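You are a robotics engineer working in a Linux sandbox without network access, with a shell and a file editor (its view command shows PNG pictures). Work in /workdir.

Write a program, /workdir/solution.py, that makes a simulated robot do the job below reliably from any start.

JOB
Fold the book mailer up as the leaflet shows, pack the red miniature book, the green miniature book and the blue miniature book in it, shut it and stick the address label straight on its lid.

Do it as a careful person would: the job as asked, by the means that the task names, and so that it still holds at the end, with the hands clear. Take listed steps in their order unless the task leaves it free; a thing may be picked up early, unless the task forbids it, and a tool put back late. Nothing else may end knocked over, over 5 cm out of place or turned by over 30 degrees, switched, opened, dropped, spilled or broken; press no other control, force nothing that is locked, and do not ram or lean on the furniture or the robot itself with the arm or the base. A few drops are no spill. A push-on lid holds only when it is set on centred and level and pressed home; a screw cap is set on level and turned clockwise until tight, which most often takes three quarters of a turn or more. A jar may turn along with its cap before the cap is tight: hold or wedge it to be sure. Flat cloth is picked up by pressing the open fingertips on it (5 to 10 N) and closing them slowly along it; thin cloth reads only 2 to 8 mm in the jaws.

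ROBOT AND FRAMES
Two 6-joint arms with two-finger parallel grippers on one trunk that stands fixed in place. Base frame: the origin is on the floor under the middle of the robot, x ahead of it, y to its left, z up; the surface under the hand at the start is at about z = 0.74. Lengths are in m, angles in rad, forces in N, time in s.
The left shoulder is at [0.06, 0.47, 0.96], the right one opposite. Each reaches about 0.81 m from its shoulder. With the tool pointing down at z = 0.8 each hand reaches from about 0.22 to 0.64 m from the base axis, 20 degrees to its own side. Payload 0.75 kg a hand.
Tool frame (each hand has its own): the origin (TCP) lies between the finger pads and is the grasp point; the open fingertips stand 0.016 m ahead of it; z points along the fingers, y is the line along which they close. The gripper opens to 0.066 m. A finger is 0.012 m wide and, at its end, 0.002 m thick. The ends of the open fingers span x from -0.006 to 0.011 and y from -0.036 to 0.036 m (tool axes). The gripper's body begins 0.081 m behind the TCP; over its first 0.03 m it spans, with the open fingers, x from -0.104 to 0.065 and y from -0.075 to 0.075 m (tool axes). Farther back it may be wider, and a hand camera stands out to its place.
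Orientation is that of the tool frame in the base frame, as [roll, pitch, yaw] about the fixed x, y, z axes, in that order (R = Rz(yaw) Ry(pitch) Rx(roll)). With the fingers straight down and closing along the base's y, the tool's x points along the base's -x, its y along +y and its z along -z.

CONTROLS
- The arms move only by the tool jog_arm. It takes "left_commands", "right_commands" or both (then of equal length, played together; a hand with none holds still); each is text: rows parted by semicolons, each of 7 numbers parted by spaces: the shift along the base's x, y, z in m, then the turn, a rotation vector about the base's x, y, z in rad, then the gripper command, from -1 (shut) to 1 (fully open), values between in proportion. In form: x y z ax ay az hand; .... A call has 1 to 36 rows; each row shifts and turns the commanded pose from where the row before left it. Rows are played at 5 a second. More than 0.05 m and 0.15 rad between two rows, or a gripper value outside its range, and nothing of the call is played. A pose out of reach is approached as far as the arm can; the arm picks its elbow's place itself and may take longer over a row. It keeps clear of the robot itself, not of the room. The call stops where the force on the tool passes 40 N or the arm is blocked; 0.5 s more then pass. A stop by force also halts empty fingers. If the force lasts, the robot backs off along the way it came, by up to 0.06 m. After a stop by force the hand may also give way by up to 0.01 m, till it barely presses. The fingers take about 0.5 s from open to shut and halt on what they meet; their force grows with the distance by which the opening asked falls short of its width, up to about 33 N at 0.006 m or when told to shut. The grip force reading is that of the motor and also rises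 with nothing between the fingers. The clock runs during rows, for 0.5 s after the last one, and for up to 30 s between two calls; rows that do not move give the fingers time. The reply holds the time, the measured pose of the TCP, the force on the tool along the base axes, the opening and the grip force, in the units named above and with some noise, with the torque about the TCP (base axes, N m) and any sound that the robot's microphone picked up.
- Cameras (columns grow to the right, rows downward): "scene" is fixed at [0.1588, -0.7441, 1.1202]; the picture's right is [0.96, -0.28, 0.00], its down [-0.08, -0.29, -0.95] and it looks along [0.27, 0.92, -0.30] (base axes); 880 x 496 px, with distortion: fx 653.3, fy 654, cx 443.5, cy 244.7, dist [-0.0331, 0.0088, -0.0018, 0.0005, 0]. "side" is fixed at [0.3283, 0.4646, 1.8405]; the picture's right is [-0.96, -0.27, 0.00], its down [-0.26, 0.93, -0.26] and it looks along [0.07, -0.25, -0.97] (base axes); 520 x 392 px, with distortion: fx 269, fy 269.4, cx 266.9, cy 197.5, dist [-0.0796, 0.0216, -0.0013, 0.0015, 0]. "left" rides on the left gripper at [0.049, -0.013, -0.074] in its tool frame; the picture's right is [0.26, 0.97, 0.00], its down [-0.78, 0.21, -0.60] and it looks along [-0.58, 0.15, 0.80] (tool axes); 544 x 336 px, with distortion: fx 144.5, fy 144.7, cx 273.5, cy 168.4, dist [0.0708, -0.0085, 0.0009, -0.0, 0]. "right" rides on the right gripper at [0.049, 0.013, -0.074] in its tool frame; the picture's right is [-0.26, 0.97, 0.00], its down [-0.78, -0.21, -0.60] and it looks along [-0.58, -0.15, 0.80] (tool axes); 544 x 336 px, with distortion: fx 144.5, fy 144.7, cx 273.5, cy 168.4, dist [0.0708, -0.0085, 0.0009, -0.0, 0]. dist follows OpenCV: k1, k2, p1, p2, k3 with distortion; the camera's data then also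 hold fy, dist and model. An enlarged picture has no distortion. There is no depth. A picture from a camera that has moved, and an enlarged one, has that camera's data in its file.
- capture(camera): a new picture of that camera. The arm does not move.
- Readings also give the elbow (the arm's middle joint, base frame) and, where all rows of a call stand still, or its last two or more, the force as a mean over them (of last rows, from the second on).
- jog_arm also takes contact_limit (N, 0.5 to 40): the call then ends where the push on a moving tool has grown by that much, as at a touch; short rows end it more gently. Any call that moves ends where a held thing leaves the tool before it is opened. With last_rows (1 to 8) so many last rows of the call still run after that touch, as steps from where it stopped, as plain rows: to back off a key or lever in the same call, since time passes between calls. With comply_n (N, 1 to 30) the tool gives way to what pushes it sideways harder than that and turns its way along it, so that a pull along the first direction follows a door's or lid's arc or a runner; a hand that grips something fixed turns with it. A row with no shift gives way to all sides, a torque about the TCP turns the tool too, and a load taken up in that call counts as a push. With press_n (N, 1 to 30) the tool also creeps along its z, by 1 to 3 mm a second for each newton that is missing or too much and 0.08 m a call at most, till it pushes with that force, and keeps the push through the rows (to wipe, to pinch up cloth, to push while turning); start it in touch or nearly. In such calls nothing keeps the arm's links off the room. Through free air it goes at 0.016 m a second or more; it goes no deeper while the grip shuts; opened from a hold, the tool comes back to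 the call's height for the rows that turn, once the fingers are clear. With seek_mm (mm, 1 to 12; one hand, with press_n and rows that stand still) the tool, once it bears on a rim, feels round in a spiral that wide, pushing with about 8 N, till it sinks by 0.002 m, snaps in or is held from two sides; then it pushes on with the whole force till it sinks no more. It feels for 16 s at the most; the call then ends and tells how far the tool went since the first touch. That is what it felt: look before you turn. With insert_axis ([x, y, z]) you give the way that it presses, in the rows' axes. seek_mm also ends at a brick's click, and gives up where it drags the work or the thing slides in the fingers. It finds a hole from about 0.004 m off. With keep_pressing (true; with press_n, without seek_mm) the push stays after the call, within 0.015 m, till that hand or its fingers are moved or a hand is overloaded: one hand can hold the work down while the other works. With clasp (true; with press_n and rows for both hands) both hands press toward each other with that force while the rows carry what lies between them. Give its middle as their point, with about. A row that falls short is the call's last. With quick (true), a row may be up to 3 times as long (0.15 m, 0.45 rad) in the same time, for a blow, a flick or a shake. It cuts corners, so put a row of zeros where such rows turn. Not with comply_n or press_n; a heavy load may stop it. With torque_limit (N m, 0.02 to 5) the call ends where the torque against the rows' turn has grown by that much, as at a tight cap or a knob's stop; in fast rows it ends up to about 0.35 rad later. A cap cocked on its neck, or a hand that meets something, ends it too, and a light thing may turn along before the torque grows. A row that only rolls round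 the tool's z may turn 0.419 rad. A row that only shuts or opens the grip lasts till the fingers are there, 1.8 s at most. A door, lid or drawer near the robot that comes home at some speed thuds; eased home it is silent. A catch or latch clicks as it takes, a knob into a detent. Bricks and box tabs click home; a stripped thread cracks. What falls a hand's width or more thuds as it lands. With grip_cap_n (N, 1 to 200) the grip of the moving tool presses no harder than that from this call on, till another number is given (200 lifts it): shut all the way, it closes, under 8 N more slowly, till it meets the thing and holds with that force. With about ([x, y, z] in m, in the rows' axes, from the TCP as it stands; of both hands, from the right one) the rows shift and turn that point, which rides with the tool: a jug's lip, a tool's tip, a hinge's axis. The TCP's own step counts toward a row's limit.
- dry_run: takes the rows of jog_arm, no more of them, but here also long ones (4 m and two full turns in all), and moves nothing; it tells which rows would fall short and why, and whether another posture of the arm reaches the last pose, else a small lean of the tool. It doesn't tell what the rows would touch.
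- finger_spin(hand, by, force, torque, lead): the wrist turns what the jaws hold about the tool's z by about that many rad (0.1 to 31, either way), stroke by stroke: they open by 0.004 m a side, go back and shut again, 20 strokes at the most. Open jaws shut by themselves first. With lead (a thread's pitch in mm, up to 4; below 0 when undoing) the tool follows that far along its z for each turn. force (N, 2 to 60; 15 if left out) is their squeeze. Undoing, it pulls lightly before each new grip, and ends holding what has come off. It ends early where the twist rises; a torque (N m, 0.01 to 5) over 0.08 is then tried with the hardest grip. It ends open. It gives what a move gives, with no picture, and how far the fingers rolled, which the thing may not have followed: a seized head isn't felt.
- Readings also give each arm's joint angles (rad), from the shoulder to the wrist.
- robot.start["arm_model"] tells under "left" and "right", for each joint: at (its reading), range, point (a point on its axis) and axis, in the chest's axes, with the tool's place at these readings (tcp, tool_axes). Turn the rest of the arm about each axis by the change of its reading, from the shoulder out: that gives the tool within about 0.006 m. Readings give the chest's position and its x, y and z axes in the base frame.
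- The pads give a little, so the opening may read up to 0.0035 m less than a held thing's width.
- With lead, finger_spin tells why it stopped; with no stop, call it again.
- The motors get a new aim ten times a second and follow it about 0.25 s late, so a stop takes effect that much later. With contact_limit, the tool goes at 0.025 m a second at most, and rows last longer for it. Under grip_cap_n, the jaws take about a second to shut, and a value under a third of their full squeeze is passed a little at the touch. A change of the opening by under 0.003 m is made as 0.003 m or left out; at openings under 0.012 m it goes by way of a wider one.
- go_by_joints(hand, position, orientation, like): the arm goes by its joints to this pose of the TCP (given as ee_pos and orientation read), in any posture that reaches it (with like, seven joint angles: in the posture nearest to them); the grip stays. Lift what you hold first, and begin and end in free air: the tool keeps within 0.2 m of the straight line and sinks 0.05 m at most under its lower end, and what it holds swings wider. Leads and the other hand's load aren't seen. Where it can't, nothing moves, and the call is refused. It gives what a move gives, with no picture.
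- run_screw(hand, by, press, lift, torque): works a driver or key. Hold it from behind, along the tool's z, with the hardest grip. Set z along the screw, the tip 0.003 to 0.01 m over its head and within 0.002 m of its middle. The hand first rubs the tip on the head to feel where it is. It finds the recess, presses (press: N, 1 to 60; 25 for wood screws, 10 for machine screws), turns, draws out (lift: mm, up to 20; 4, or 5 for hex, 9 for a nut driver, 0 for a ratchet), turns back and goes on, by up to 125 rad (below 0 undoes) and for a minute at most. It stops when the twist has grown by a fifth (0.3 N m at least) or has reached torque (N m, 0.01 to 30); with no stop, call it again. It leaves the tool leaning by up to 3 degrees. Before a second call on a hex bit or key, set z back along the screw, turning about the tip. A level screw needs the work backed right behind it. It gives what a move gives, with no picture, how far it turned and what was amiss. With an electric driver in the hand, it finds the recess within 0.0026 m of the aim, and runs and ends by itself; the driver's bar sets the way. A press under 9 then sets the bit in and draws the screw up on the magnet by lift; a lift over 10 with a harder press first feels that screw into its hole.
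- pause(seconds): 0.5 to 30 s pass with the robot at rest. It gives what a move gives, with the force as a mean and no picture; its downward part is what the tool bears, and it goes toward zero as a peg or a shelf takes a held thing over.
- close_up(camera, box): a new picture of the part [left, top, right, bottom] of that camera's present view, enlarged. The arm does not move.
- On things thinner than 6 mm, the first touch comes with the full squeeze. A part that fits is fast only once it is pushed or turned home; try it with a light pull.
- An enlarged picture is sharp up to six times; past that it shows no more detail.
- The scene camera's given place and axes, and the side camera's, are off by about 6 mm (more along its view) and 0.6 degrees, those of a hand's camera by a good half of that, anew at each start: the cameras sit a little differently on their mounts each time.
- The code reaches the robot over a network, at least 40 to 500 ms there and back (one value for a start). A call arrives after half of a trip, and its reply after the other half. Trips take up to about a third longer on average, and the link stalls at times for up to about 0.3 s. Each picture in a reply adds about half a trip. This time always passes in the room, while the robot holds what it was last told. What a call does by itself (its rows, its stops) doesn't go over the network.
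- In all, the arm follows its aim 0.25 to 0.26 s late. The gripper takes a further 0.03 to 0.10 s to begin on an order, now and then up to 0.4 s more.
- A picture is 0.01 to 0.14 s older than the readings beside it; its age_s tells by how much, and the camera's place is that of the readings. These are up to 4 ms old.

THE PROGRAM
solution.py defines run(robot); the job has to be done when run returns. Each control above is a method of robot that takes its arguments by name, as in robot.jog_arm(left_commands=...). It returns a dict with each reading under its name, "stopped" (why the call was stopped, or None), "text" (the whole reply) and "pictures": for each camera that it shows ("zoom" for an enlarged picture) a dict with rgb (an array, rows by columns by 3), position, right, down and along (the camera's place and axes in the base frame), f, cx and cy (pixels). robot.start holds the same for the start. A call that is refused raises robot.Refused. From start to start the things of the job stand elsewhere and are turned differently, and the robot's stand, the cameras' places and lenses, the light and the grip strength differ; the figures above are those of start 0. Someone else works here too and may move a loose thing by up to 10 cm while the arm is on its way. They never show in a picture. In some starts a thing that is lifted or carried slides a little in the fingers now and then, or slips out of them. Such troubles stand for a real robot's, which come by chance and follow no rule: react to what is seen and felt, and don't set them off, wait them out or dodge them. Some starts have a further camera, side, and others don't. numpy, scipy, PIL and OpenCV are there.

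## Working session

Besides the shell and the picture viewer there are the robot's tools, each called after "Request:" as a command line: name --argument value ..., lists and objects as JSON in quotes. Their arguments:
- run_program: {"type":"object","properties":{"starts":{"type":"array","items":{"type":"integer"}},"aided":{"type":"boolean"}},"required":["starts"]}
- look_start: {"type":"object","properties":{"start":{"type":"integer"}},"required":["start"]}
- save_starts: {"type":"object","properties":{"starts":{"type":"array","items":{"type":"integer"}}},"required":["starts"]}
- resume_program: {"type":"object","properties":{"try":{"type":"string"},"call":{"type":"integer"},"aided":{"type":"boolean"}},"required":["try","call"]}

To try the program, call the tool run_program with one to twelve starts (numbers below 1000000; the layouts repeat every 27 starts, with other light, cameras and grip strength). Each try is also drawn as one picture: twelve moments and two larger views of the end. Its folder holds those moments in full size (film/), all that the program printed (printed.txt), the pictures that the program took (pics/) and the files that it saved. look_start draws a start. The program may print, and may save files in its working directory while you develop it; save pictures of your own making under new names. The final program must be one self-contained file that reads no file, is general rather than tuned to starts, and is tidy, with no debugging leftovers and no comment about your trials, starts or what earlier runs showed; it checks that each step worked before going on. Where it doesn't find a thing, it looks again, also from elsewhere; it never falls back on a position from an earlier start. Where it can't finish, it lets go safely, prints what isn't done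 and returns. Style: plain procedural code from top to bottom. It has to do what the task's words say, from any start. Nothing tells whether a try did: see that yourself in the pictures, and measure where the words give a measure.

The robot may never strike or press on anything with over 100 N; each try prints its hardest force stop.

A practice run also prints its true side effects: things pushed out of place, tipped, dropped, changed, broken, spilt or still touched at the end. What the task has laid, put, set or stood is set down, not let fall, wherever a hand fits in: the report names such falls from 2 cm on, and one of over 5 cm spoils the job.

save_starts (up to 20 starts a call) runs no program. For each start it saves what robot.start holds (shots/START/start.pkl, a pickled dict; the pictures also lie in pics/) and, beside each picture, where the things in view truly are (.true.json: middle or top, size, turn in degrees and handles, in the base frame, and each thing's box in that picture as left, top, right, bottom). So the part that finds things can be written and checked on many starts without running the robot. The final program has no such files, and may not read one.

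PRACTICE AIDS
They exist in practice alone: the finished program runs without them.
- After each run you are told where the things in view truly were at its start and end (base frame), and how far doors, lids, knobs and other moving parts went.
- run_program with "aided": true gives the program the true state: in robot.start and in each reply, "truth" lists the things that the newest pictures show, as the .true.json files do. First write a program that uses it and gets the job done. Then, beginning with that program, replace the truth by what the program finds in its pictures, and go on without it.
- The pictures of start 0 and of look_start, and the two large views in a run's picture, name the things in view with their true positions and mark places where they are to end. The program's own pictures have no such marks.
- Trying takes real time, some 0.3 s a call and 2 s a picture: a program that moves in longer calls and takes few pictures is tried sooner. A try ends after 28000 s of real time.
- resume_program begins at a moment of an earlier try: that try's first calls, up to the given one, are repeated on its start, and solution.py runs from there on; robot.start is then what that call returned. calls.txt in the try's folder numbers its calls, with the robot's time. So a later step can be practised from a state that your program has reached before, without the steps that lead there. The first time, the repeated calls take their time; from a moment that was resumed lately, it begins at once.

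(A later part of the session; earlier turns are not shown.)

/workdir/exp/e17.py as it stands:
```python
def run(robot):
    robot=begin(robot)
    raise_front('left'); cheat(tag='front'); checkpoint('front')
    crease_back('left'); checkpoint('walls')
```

```bash
cd /workdir && wc -l dev/*.py *.py exp/e17.py
```

```text
    39 dev/a_head.py
   248 dev/b_arm.py
    24 dev/base0.py
   255 dev/c_see.py
    78 dev/d_cal.py
   168 dev/e_fold.py
    50 dev/model.py
    94 dev/z_dev.py
     9 build.py
   137 geo.py
     5 lib.py
    43 mock.py
    11 mont.py
   888 solution.py
     4 exp/e17.py
  2053 total
```

```bash
cd /workdir && cat dev/a_head.py dev/b_arm.py
```

```text
import numpy as np
import cv2
from scipy.ndimage import map_coordinates
from scipy.optimize import least_squares
from scipy.spatial.transform import Rotation

MM = 0.001
TABLE = 0.74
HANDS = ('left', 'right')
SIDE = {'left': -1, 'right': 1}
OTHER = {'left': 'right', 'right': 'left'}
UP = np.array([0.0, 0.0, 1.0])


class Trouble(Exception):
    """A step that could not be completed."""


def turn(vector):
    """Rotation matrix of a rotation vector."""
    return cv2.Rodrigues(np.array(vector, float))[0]


def turn_of(matrix):
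    return Rotation.from_matrix(matrix).as_rotvec()


def about_z(angle):
    return turn([0, 0, angle])


def unit(v):
    v = np.asarray(v, float)
    return v / np.linalg.norm(v, axis=-1, keepdims=True)


def cross(a, b):
    return a[..., [1, 2, 0]] * b[..., [2, 0, 1]] - a[..., [2, 0, 1]] * b[..., [1, 2, 0]]


# ---------------------------------------------------------------- arms

JOINTS = [0, 1, 3, 4, 5, 6]
TIP = np.array([0.0035, 0.0, 0.017])
OPEN = 0.066
FRICTION = np.radians([0.22, 0.75, 0.5, 0.2, 0.25, 0.2])
SAG = np.radians([0.0, 0.125, 0.06, 0.2, 0.2, 0.0])
STIFFNESS = np.array([72.0, 235.0, 275.0, 45.0, 108.0, 10.0])
PIVOT = np.array([0.35, 0.0, TABLE])
FREE = np.zeros(3)
S = {}


def chain(hand, q):
    """Tool pose, joint points and joint axes that the motors' angles q stand for."""
    m = S['model'][hand]
    R, t, points, axes = np.eye(3), np.zeros(3), [], []
    for a, p, dq in zip(m['axis'], m['point'], q - m['at']):
        axes.append(R @ a)
        points.append(R @ p + t)
        r = turn(a * dq)
        t, R = t + R @ (p - r @ p), R @ r
    return R @ m['tcp'] + t, R @ m['tool'], np.array(points), np.array(axes)


def solve(hand, p, R, q):
    """Motor angles near q for a read pose; None where it is out of reach."""
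    q = q.copy()
    for _ in range(60):
        P, Q, points, axes = chain(hand, q)
        e = np.r_[p - P, 0.2 * turn_of(R @ Q.T)]
        if np.abs(e).max() < 2e-6:
            return q
        J = np.c_[cross(axes, P - points), 0.2 * axes].T
        dq = np.linalg.solve(J.T @ J + 1e-7 * np.eye(6), J.T @ e)
        q += dq * min(1.0, 0.3 / np.abs(dq).max())
    return None


def true_pose(hand, q, cal=None):
    """Tool pose at the motor angles q, corrected by the calibration."""
    cal = S['cal'][hand] if cal is None else cal
    p, R = chain(hand, q + cal[:6])[:2]
    B = turn(cal[9:12])
    return B @ (p - PIVOT) + PIVOT + cal[6:9], B @ R


def true_solve(hand, p, R, q):
    cal = S['cal'][hand]
    B = turn(cal[9:12])
    q = solve(hand, B.T @ (p - PIVOT - cal[6:9]) + PIVOT, B.T @ R, q + cal[:6])
    if q is None:
        return None
    q -= cal[:6]
    low, high = S['model'][hand]['range'].T
    return q if np.all((q > low + 0.03) & (q < high - 0.03)) else None


def weight_torque(hand, q):
    p, R, points, axes = chain(hand, q)
    masses = [(0.8, (points[1] + points[2]) / 2, 1), (0.85, points[3], 2), (0.25, points[4], 3),
              (0.7, p - 0.11 * R[:, 2] - 0.015 * R[:, 0], 5)]
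    torque = np.zeros(6)
    for mass, centre, last in masses:
        torque[:last + 1] += (cross(centre - points, -9.8 * mass * UP) * axes).sum(1)[:last + 1]
    return torque


def take_readings(reply):
    S['reply'] = reply
    for hand in HANDS:
        p = np.array(reply[hand + '_ee_pos'])
        R = Rotation.from_euler('xyz', reply[hand + '_orientation']).as_matrix()
        q = np.array(reply[hand + '_joint angles'])[JOINTS]
        fine = solve(hand, p, R, q)
        S['q'][hand] = fine if fine is not None and np.abs(fine - q).max() < 0.01 else q
        S['read'][hand] = (p, R)


def start_arms(robot):
    start = robot.start
    S.update(robot=robot, model={}, q={}, read={}, aim={}, command={}, way={}, trim={}, cal={}, grip={}, push={})
    for hand in HANDS:
        m = start['arm_model'][hand]
        U, _, V = np.linalg.svd(np.array(m['tool_axes']).T)
        chest = np.array(start['chest position']).round(3)
        S['model'][hand] = dict(axis=unit(np.array(m['axis'])[JOINTS]), point=np.array(m['point'])[JOINTS] + chest,
                                at=np.array(m['at'])[JOINTS], range=np.array(m['range'])[JOINTS],
                                tcp=np.array(m['tcp']) + chest, tool=U @ V)
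        S['cal'][hand] = np.zeros(18)
        S['way'][hand] = np.zeros(6)
        S['trim'][hand] = np.zeros((2, 6))
        S['grip'][hand] = OPEN
        S['push'][hand] = FREE
    take_readings(start)


def jump(hand, q):
    """Go to the motor angles q by the joints, through free air."""
    p, R = chain(hand, q)[:2]
    like = np.zeros(7)
    like[JOINTS] = q
    take_readings(S['robot'].go_by_joints(hand=hand, position=p.tolist(), like=like.tolist(),
                                          orientation=Rotation.from_matrix(R).as_euler('xyz').tolist()))
    S['command'][hand], S['aim'][hand] = (p, R), q.copy()
    S['way'][hand] = np.zeros(6)


def levers(hand, q):
    """Joint torques for each newton that the fingertips push with, along the base's axes."""
    p, R, points, axes = chain(hand, q)
    return cross(axes, p + R @ TIP - points)


def lead(hand, q, way, push):
    """How far the command has to lead the angles q against weight and friction, and to push."""
    trim = S['trim'][hand]
    return (-SAG * weight_torque(hand, q) + way * FRICTION + (trim[1] * (1 + way) + trim[0] * (1 - way)) / 2
            + levers(hand, q) @ push / STIFFNESS)


def felt(hand):
    """The push of the fingertips, reckoned from how far the joints lag behind their command."""
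    q = S['q'][hand]
    command = solve(hand, *S['command'][hand], q)
    torque = (command - q - lead(hand, q, S['way'][hand], np.zeros(3))) * STIFFNESS
    noise = STIFFNESS * FRICTION
    return np.linalg.lstsq(levers(hand, q) / noise[:, None], torque / noise, rcond=None)[0]


def play(tracks, **options):
    """Play rows of (motor angles, opening) for one hand or both; returns why it stopped, or None."""
    count = max(len(rows) for rows in tracks.values())
    for first in range(0, count, 36):
        commands = {}
        for hand, rows in tracks.items():
            text = []
            for k in range(first, min(count, first + 36)):
                q, gap, push = rows[min(k, len(rows) - 1)]
                step = q - S['aim'][hand]
                S['way'][hand] = np.clip(S['way'][hand] + step / np.radians(0.08), -1, 1)
                p, R = chain(hand, q + lead(hand, q, S['way'][hand], push))[:2]
                p0, R0 = S['command'][hand]
                shift, spin = p - p0, turn_of(R @ R0.T)
                part = 1 / max(1.0, np.linalg.norm(shift) / 0.049, np.linalg.norm(spin) / 0.149)
                shift, spin = (shift * part).round(6), (spin * part).round(6)
                text.append(' '.join('%.6f' % x for x in [*shift, *spin, 2 * gap / OPEN - 1]))
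                S['command'][hand], S['aim'][hand], S['grip'][hand] = (p0 + shift, turn(spin) @ R0), q, gap
                S['push'][hand] = push
            commands[hand + '_commands'] = ';'.join(text)
        reply = S['robot'].jog_arm(**commands, **options)
        take_readings(reply)
        short = [hand for hand in tracks if hand + ' hand out of reach' in reply['text']]
        if reply['stopped'] or short:
            why = reply['stopped'] or next(line for line in reply['text'].split('\n') if 'out of reach' in line)
            print('stopped:', why)
            for hand in (tracks if reply['stopped'] else short):
                jump_state(hand)
            return why
    return None


def jump_state(hand):
    S['command'][hand], S['aim'][hand] = S['read'][hand], S['q'][hand].copy()
    S['way'][hand], S['push'][hand] = np.zeros(6), FREE


def settle(hands, within=0.7 * MM, tries=3):
    """In free air: correct the commands until the hands stand where they were sent."""
    for attempt in range(tries + 1):
        late = {}
        for hand in hands:
            aim, q = S['aim'][hand], S['q'][hand]
            miss = aim - q
            for j in np.flatnonzero(np.abs(S['way'][hand]) > 0.99):
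                S['trim'][hand][int(S['way'][hand][j] > 0), j] += np.clip(0.7 * miss[j], -0.006, 0.006)
            if np.linalg.norm(chain(hand, aim)[0] - chain(hand, q)[0]) > within and attempt < tries:
                S['way'][hand] = np.where(np.abs(miss) > np.radians(0.06), np.sign(miss), S['way'][hand])
                late[hand] = [(aim, S['grip'][hand], FREE)] * 2
        if not late or play(late):
            return


def glide(hand, poses, speed=0.04, spin=0.5):
    """Rows that lead in straight lines through true tool poses (place, axes, opening, push), at speed m/s."""
    q = S['aim'][hand]
    p0, R0 = true_pose(hand, q)
    gap0, push0 = S['grip'][hand], S['push'][hand]
    rows = []
    for p, R, gap, push in poses:
        swing = turn_of(R @ R0.T)
        n = max(1, int(np.ceil(5 * max(np.linalg.norm(p - p0) / speed, np.linalg.norm(swing) / spin,
                                       np.linalg.norm(push - push0) / 30) - 0.01)))
        for f in np.arange(1, n + 1) / n:
            q = true_solve(hand, p0 + f * (p - p0), turn(f * swing) @ R0, q)
            if q is None:
                raise Trouble('the %s hand cannot reach %s' % (hand, np.round(p, 3)))
            rows.append((q, gap0 + f * (gap - gap0), push0 + f * (push - push0)))
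        p0, R0, gap0, push0 = p, R, gap, push
    return rows


def posture(hand, p, R):
    """Motor angles for a true tool pose, with the wrist bent downward."""
    shoulder = S['model'][hand]['point'][1]
    wrist = p - 0.2 * R[:, 2] - shoulder
    best = None
    for roll in (0.0, 1.3, -1.3):
        for twist in (0.0, 2.0, -2.0):
            seed = np.array([np.arctan2(wrist[1], wrist[0]) * SIDE[hand], 0.3, 1.4, roll, 1.0, twist])
            q = true_solve(hand, p, R, seed)
            if q is not None and q[4] > 0 and (best is None or abs(q[3]) < abs(best[3]) - 0.01):
                best = q
        if best is not None:
            return best
    raise Trouble('the %s hand cannot reach %s' % (hand, np.round(p, 3)))


def swing_to(hand, p, R, gap=None, push=None):
    """Rows through free air: the tool goes straight while the wrist's joints turn evenly."""
    q0, q1 = S['aim'][hand], posture(hand, p, R)
    gap = S['grip'][hand] if gap is None else gap
    p0 = true_pose(hand, q0)[0]
    fine = []
    for f in np.linspace(0, 1, 25):
        q = q0 + f * (q1 - q0)
        for _ in range(3):
            P, _, points, axes = chain(hand, q)
            J = cross(axes, P - points)[:3].T
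            e = p0 + f * (p - p0) - true_pose(hand, q)[0]
            q[:3] += np.linalg.solve(J.T @ J + 1e-4 * np.eye(3), J.T @ e)
        fine.append(q)
    fine = np.array(fine)
    poses = [chain(hand, q)[:2] for q in fine]
    cost = [max(np.linalg.norm(b[0] - a[0]) / 0.03, np.linalg.norm(turn_of(b[1] @ a[1].T)) / 0.125, np.abs(dq).max() / 0.2)
            for a, b, dq in zip(poses, poses[1:], np.diff(fine, axis=0))]
    run = np.r_[0, np.cumsum(cost)] + np.arange(25) * 1e-6
    n = int(np.ceil(run[-1]))
    marks = np.r_[np.arange(1, n) / n, 1 - 0.4 / n, 1 - 0.1 / n, 1] * run[-1]
    return [(np.array([np.interp(m, run, fine[:, j]) for j in range(6)]), gap, FREE) for m in marks]


def pointing(azimuth, lean, roll=0.0):
    """Tool axes: fingers down, leaning toward the azimuth, rolled about themselves (degrees)."""
    a, l, r = np.radians([azimuth, lean, roll])
    return about_z(a) @ turn([0, -l, 0]) @ np.diag([-1.0, 1.0, -1.0]) @ about_z(r)
```

```bash
cd /workdir && cat dev/c_see.py dev/d_cal.py
```

```text
# ---------------------------------------------------------------- the mailer's shape

HALF = 1.5 * MM


def make_panels():
    """The die-cut's panels, flat: u to the right, v toward the lid, in the card's middle plane."""
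    panels = {}

    def add(name, parent, pivot, axis, outline):
        panels[name] = dict(parent=parent, pivot=np.array([*pivot, 0]) * MM, axis=np.array(axis, float),
                            outline=np.array(outline, float) * MM)

    def mirrored(half):
        return half + [(-u, v) for u, v in half[::-1]]

    notch = [(10.8 * np.cos(a), -114.3 + 11 * np.sin(a)) for a in np.radians([0, 30, 60, 88])]
    corner = [(64.3 + 23 * np.sin(a), 248 + 23 * np.cos(a)) for a in np.radians([0, 22.5, 45, 67.5, 90])]
    add('base', None, (0, 51.5), (-1, 0, 0), mirrored([(103.2, 51.5), (103.2, -51.5)]))
    add('front', 'base', (0, -51.5), (-1, 0, 0), mirrored([(100.2, -51.5), (100.2, -114.3)] + notch))
    add('back', 'base', (0, 51.5), (1, 0, 0), mirrored([(100.2, 114.6), (100.2, 51.5)]))
    add('lid', 'back', (0, 114.6), (1, 0, 0), mirrored([(92.3, 214.3), (92.3, 114.6)]))
    add('tuck', 'lid', (0, 214.3), (1, 0, 0), mirrored(corner + [(87.3, 214.3)]))
    ear = [(100, 112.6), (122.8, 111), (147.3, 96.7), (147.3, 59.3), (143.4, 55), (100, 54.2)]
    for side, s in SIDE.items():
        for name, parent, outline in [
                ('back ear', 'back', ear),
                ('front ear', 'front', [(u, -v) for u, v in ear[::-1]]),
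                ('outer', 'base', [(103.2, 51.5), (110, 52.9), (166.4, 52.9), (166.4, -52.9), (110, -52.9), (103.2, -51.5)]),
                ('top', side + ' outer', [(166.4, 48.7), (173.1, 48.7), (173.1, -48.7), (166.4, -48.7)]),
                ('inner', side + ' top', [(173.1, 48.6), (234.2, 45.7), (234.2, -45.7), (173.1, -48.6)]),
                ('wing', 'lid', [(92.1, 207.8), (146, 188.8), (146, 160), (138.4, 148), (128.5, 135), (118.6, 126.3),
                                 (110.2, 121.4), (100.2, 118.2), (92.1, 117.4)])]:
            add(side + ' ' + name, parent, (s * outline[0][0], 0), (0, -s, 0), [(s * u, v) for u, v in outline][::s])
    return panels


PANELS = make_panels()


def panel_frames(folds):
    """For each panel, the rotation and shift that take its flat points to where the folds put them."""
    frames = {}
    for name, panel in PANELS.items():
        R, t = frames.get(panel['parent'], (np.eye(3), np.zeros(3)))
        r = turn(panel['axis'] * np.radians(folds.get(name, 0.0)))
        frames[name] = (R @ r, t + R @ (panel['pivot'] - r @ panel['pivot']))
    return frames


def flat_outline():
    """Points along the flat blank's upper outer edge, with their outward normals."""
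    points, normals = [], []
    shapes = [(p['outline'] / MM).astype('f4') for p in PANELS.values()]
    for shape in shapes:
        for a, b in zip(shape, np.roll(shape, -1, 0)):
            n = max(1, int(np.linalg.norm(b - a) / 3))
            out = unit([a[1] - b[1], b[0] - a[0]])
            for f in (np.arange(n) + 0.5) / n:
                x = a + f * (b - a)
                if all(cv2.pointPolygonTest(other, tuple(x + 4 * out), False) < 0 for other in shapes):
                    points.append([*x * MM, HALF])
                    normals.append([*out, 0])
    return np.array(points), np.array(normals)


OUTLINE = flat_outline()

# ---------------------------------------------------------------- cameras


def pixels(pic, c):
    """Pixels of points given in the camera's axes."""
    x = c[..., :2] / np.maximum(c[..., 2:], 1e-3)
    if 'dist' in pic:
        k1, k2, p1, p2, _ = pic['dist']
        a, b = x[..., 0], x[..., 1]
        r2 = np.minimum(a * a + b * b, 5)
        k = 1 + k1 * r2 + k2 * r2 * r2
        x = np.stack([a * k + 2 * p1 * a * b + p2 * (r2 + 2 * a * a), b * k + p1 * (r2 + 2 * b * b) + 2 * p2 * a * b], -1)
    return x * [pic['f'], pic.get('fy', pic['f'])] + [pic['cx'], pic['cy']]


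def given_pose(pic):
    U, _, V = np.linalg.svd(np.array([pic['right'], pic['down'], pic['along']]).T)
    return np.array(pic['position'], float), U @ V


def camera_pose(pic, cal=None):
    """Where the camera truly was, by the calibration."""
    name = pic['camera']
    cal = S['cal'][name] if cal is None else cal
    if name not in HANDS:
        p, R = given_pose(pic)
        return p + cal[:3], turn(cal[3:]) @ R
    p, R = true_pose(name, pic['q'], cal)
    offset, axes = S['mount'][name]
    return p + R @ (offset + cal[12:15]), R @ turn(cal[15:18]) @ axes


def start_cameras(start):
    S['mount'] = {}
    for name, pic in start['pictures'].items():
        pic['camera'] = name
        if name in HANDS:
            p, R = given_pose(pic)
            P, Q = S['read'][name]
            S['mount'][name] = (Q.T @ (p - P), Q.T @ R)
            pic['q'] = S['q'][name]
        else:
            S['cal'][name] = np.zeros(6)


def look(name, box=None):
    if box is None:
        pic = S['robot'].capture(camera=name)['pictures'][name]
    else:
        pic = S['robot'].close_up(camera=name, box=[int(x) for x in box])['pictures']['zoom']
    pic['camera'] = name
    if name in HANDS:
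        p, R = given_pose(pic)
        offset, axes = S['mount'][name]
        q = solve(name, p - R @ axes.T @ offset, R @ axes.T, S['q'][name])
        pic['q'] = S['q'][name] if q is None else q
    return pic


def sample(image, xy, outside=0.0):
    return map_coordinates(image, [xy[..., 1], xy[..., 0]], order=1, mode='constant', cval=outside)


def from_above(pic, image, x, y, z, outside=0.0):
    """The image's values at the level points (x, y, z)."""
    p, R = camera_pose(pic)
    c = (np.stack([x, y, np.full_like(x, z)], -1) - p) @ R
    return np.where(c[..., 2] > 0.35 * np.linalg.norm(c, axis=-1), sample(image, pixels(pic, c), outside), outside)

# ---------------------------------------------------------------- finding the flat blank


def blank_guess(pics):
    """Place and turn of the flat blank, by matching its silhouette on the table."""
    cell = 4 * MM
    x, y = np.meshgrid(np.arange(-0.1, 0.85, cell), np.arange(-0.55, 0.65, cell))
    total = np.zeros(x.shape, 'f4')
    for pic in pics:
        rgb = cv2.GaussianBlur(pic['rgb'].astype('f4'), (0, 0), 1)
        warm = (rgb[..., 0] - rgb[..., 1]) / (rgb[..., 0] + rgb[..., 1] + 20)
        score = np.clip((warm - 0.035) / 0.04, -1, 1) * np.clip((rgb.max(2) - 35) / 30, 0, 1)
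        total += from_above(pic, score, x, y, TABLE + 2 * HALF)
    best = (-np.inf, None)
    size = 75
    for yaw in np.radians(np.arange(-180, 180, 3)):
        shape = np.zeros((2 * size + 1, 2 * size + 1), 'u1')
        for panel in PANELS.values():
            corners = panel['outline'] @ about_z(yaw)[:2, :2].T / cell + size
            cv2.fillPoly(shape, [np.round(corners * 16).astype('i4')], 1, shift=4)
        template = 2.0 * shape - cv2.dilate(shape, np.ones((13, 13)))
        _, value, _, at = cv2.minMaxLoc(cv2.matchTemplate(total, template.astype('f4'), cv2.TM_CCORR))
        if value > best[0]:
            best = (value, np.array([x[0, at[0] + size], y[at[1] + size, 0], yaw]))
    return best[1]


def box_frame(place=None):
    x, y, yaw = S['box'] if place is None else place
    return np.array([x, y, TABLE + HALF]), about_z(yaw)


def fit_blank(pic, p, R, reach):
    """The camera's pose over the flat blank from its outline: pose, information matrix, points used."""
    rgb = cv2.GaussianBlur(pic['rgb'].astype('f4'), (0, 0), 0.7)
    card = rgb[..., 0] - 0.4 * (rgb[..., 1] + rgb[..., 2])
    dark = cv2.dilate(cv2.erode((rgb.max(2) < 38).astype('u1'), np.ones((5, 5))), np.ones((9, 9))).astype('f4')
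    points, normals = OUTLINE
    rows = np.arange(len(points))
    if reach > 0:
        warm = np.clip((rgb[..., 0] - rgb[..., 1]) / (rgb[..., 0] + rgb[..., 1] + 20) / 0.04 - 0.9, -1, 1) * (1 - dark)
        warm = cv2.GaussianBlur(warm, (0, 0), pic['f'] / 100)
        pairs = np.stack([points - 8 * MM * normals, points + 8 * MM * normals])[:, ::3] - p
        grid = np.radians(np.arange(-reach, reach + 0.1, 1.5))
        swings = Rotation.from_rotvec(np.stack(np.meshgrid(grid, grid, grid), -1).reshape(-1, 3)).as_matrix()
        c = pairs[:, None] @ (swings @ R)
        values = sample(warm, pixels(pic, c)) * (c[..., 2] > 0.02)
        R = swings[(values[0] - values[1]).sum(1).argmax()] @ R
    moved = np.zeros(6)
    prior = np.diag([1 / 0.01 ** 2] * 3 + [1 / 0.03 ** 2] * 3)
    for span in (12, 10, 8, 7, 5, 4, 3, 3):
        c = (points - p) @ R
        x = pixels(pic, c)
        along = unit(pixels(pic, c + cross(normals, UP) @ R * MM) - x + 1e-9)
        across = along[:, ::-1] * [-1, 1]
        across *= np.sign(((pixels(pic, c + normals @ R * MM) - x) * across).sum(1))[:, None]
        steps = np.arange(-span - 1, span + 1.1, 0.5)
        line = x[:, None] + steps[None, :, None] * across[:, None]
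        profile = sample(card, line, np.nan)
        drop = np.nan_to_num(profile[:, :-2] - profile[:, 2:]) * (1 - sample(dark, line[:, 1:-1], 1))
        i = drop[:, 1:-1].argmax(1) + 1
        a, b, d = drop[rows, i - 1], drop[rows, i], drop[rows, i + 1]
        miss = steps[i + 1] + 0.5 * np.clip(0.5 * (a - d) / (a - 2 * b + d - 1e-6), -1, 1)
        good = (b > 6) & (c[:, 2] > 0.02) & (c[:, 2] > 0.4 * np.linalg.norm(c, axis=1))
        J = np.stack([((pixels(pic, (points - p - e[:3]) @ (turn(e[3:]) @ R)) - x) * across).sum(1) / 1e-5
                      for e in np.eye(6) * 1e-5], 1)
        step = np.zeros(6)
        for scale in (1, 0.7, 0.5, 0.35, 0.25, 0.2, 0.2):
            w = good / (1 + ((miss - J @ step) / (span * scale)) ** 2) ** 2
            step = np.linalg.solve((J.T * w) @ J + prior * span / 3, (J.T * w) @ miss - prior @ moved * span / 3)
        moved += step
        p, R = p + step[:3], turn(step[3:]) @ R
    return dict(pic=pic, p=p, R=R, info=(J.T * w) @ J, used=int((w > 0.3).sum()), seen=int(good.sum()))


def sight_blank(pic, place, reach):
    """Fit the flat blank in a picture, starting from its supposed place."""
    o, B = box_frame(place)
    p, R = camera_pose(pic)
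    return fit_blank(pic, B.T @ (p - o), B.T @ R, reach)


ARM_SPREAD = np.r_[np.radians([0.6, 0.5, 0.6, 2.5, 2.0, 2.0]), [4 * MM] * 3, np.radians([0.25, 0.25, 0.4]),
                   [4 * MM] * 3, np.radians([0.3] * 3)]
FIXED_SPREAD = np.r_[[8 * MM] * 3, np.radians([0.6] * 3)]


def calibrate(sights):
    """Adjust the arms', the cameras' and the blank's places to all sights; returns each sight's misfit."""
    names = list(S['cal'])
    spread = np.concatenate([ARM_SPREAD if n in HANDS else FIXED_SPREAD for n in names])
    cuts = np.cumsum([len(S['cal'][n]) for n in names])[:-1]
    floor = np.diag([0.4 * MM] * 3 + [np.radians(0.08)] * 3) ** 2
    weights = [np.linalg.cholesky(np.linalg.inv(np.linalg.inv(s['info'] + np.eye(6)) + floor)).T for s in sights]

    def misfits(x):
        cal = dict(zip(names, np.split(x[3:] * spread, cuts)))
        o, B = box_frame(x[:3] * 0.01)
        out = []
        for sight, weight in zip(sights, weights):
            p, R = camera_pose(sight['pic'], cal[sight['pic']['camera']])
            out.append(weight @ np.r_[sight['p'] - B.T @ (p - o), turn_of(sight['R'] @ R.T @ B)])
        return np.array(out)

    def residuals(x):
        m = misfits(x)
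        size = np.linalg.norm(m, axis=1, keepdims=True) + 1e-9
        return np.r_[(m * np.sqrt(np.log1p((size / 5) ** 2)) * 5 / size).ravel(), x[3:]]

    x = np.r_[S['box'] / 0.01, np.concatenate([S['cal'][n] for n in names]) / spread]
    x = least_squares(lambda x: np.r_[misfits(x).ravel(), x[3:]], x, method='lm', xtol=1e-4, max_nfev=400).x
    if np.linalg.norm(misfits(x), axis=1).max() > 5:
        x = least_squares(residuals, x, method='lm', xtol=1e-4, max_nfev=1500).x
    S['box'] = x[:3] * 0.01
    S['cal'].update(zip(names, np.split(x[3:] * spread, cuts)))
    return np.linalg.norm(misfits(x), axis=1)


def go(targets, exact=False):
    """Move one hand or both through free air to (place, axes[, opening])."""
    stopped = play({hand: swing_to(hand, *target) for hand, target in targets.items()})
    if exact and not stopped:
        settle(list(targets))
    return stopped


def mirror(hand, u, v, z, azimuth, lean, roll):
    """A tool pose given for the right hand in base axes, mirrored for the left."""
    s = SIDE[hand]
    return np.array([u, v * s, z]), pointing(azimuth * s, lean, roll * s)


def survey(robot):
    """Find the blank and calibrate the arms and cameras on it."""
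    start_arms(robot)
    start_cameras(robot.start)
    pics = robot.start['pictures']
    S['box'] = blank_guess([pic for name, pic in pics.items() if name != 'left'])
    sights = [sight_blank(pics['right'], S['box'], 7.5)]
    for hand in ('left', 'right'):
        jump(hand, posture(hand, *mirror(hand, 0.33, -0.22, 0.96, 40, 5, 0)))
    sights += [sight_blank(look(name), S['box'], 7.5) for name in pics]
    print([(s['used'], s['seen']) for s in sights], calibrate(sights).round(1))
    for view in [(0.30, -0.15, 0.88, 90, 30, 0), (0.42, -0.16, 0.86, 120, 25, 60), (0.44, -0.14, 0.88, 80, 5, -70),
                 (0.33, -0.12, 0.87, 0, 25, -50), (0.30, -0.16, 0.85, 50, 0, 10)]:
        go({hand: mirror(hand, view[0], view[1] + SIDE[hand] * np.clip(S['box'][1], -0.04, 0.04), *view[2:]) for hand in HANDS})
        sights += [sight_blank(look(hand), S['box'], 3) for hand in HANDS]
        m = calibrate(sights)
    print([(s['used'], s['seen']) for s in sights], m.round(1))
    S['sights'] = sights



def own_side(hand):
    """The mailer's origin on the table and its axes, mirrored so that u points to this hand's side."""
    o, B = box_frame()
    return o - HALF * UP, B * [SIDE[hand], 1, 1]


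def pose(hand, point, axes, gap=0.0, finger=0, push=(0, 0, 0)):
    """Tool pose with the fingertips (or one of them) at a point (u, v, height in mm) on the hand's own side."""
    o, B = own_side(hand)
    R = B @ axes
    return (o + B @ np.array(point, float) * MM - R @ (TIP + [0, finger * gap * MM / 2, 0]), R * [1, SIDE[hand], 1],
            gap * MM, B @ np.array(push, float))


def tip_of(hand, target, finger=0):
    o, B = own_side(hand)
    return B.T @ (target[0] + target[1] @ (TIP + [0, SIDE[hand] * finger * target[2] / 2, 0]) - o) / MM


def tip(hand, finger=0):
    """Where the fingertips (or one of them) are: u, v and height in mm, on the hand's own side."""
    return tip_of(hand, (*true_pose(hand, S['q'][hand]), S['grip'][hand]), finger)


def lower_finger(axes):
    return -np.sign(axes[2, 1])


def swung(name, angle, point):
    """Where a point (u, v, height in mm) of the flat blank gets to as one crease folds, and the turn."""
    panel = PANELS[name]
    r, pivot = turn(panel['axis'] * np.radians(angle)), (panel['pivot'] + HALF * UP) / MM
    return pivot + r @ (np.array(point, float) - pivot), r


def facing(along, closing):
    """Tool axes with the fingers along one direction and closing as nearly as possible along another."""
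    z = unit(along)
    x = unit(cross(np.asarray(closing, float), z))
    return np.array([x, cross(z, x), z]).T
```

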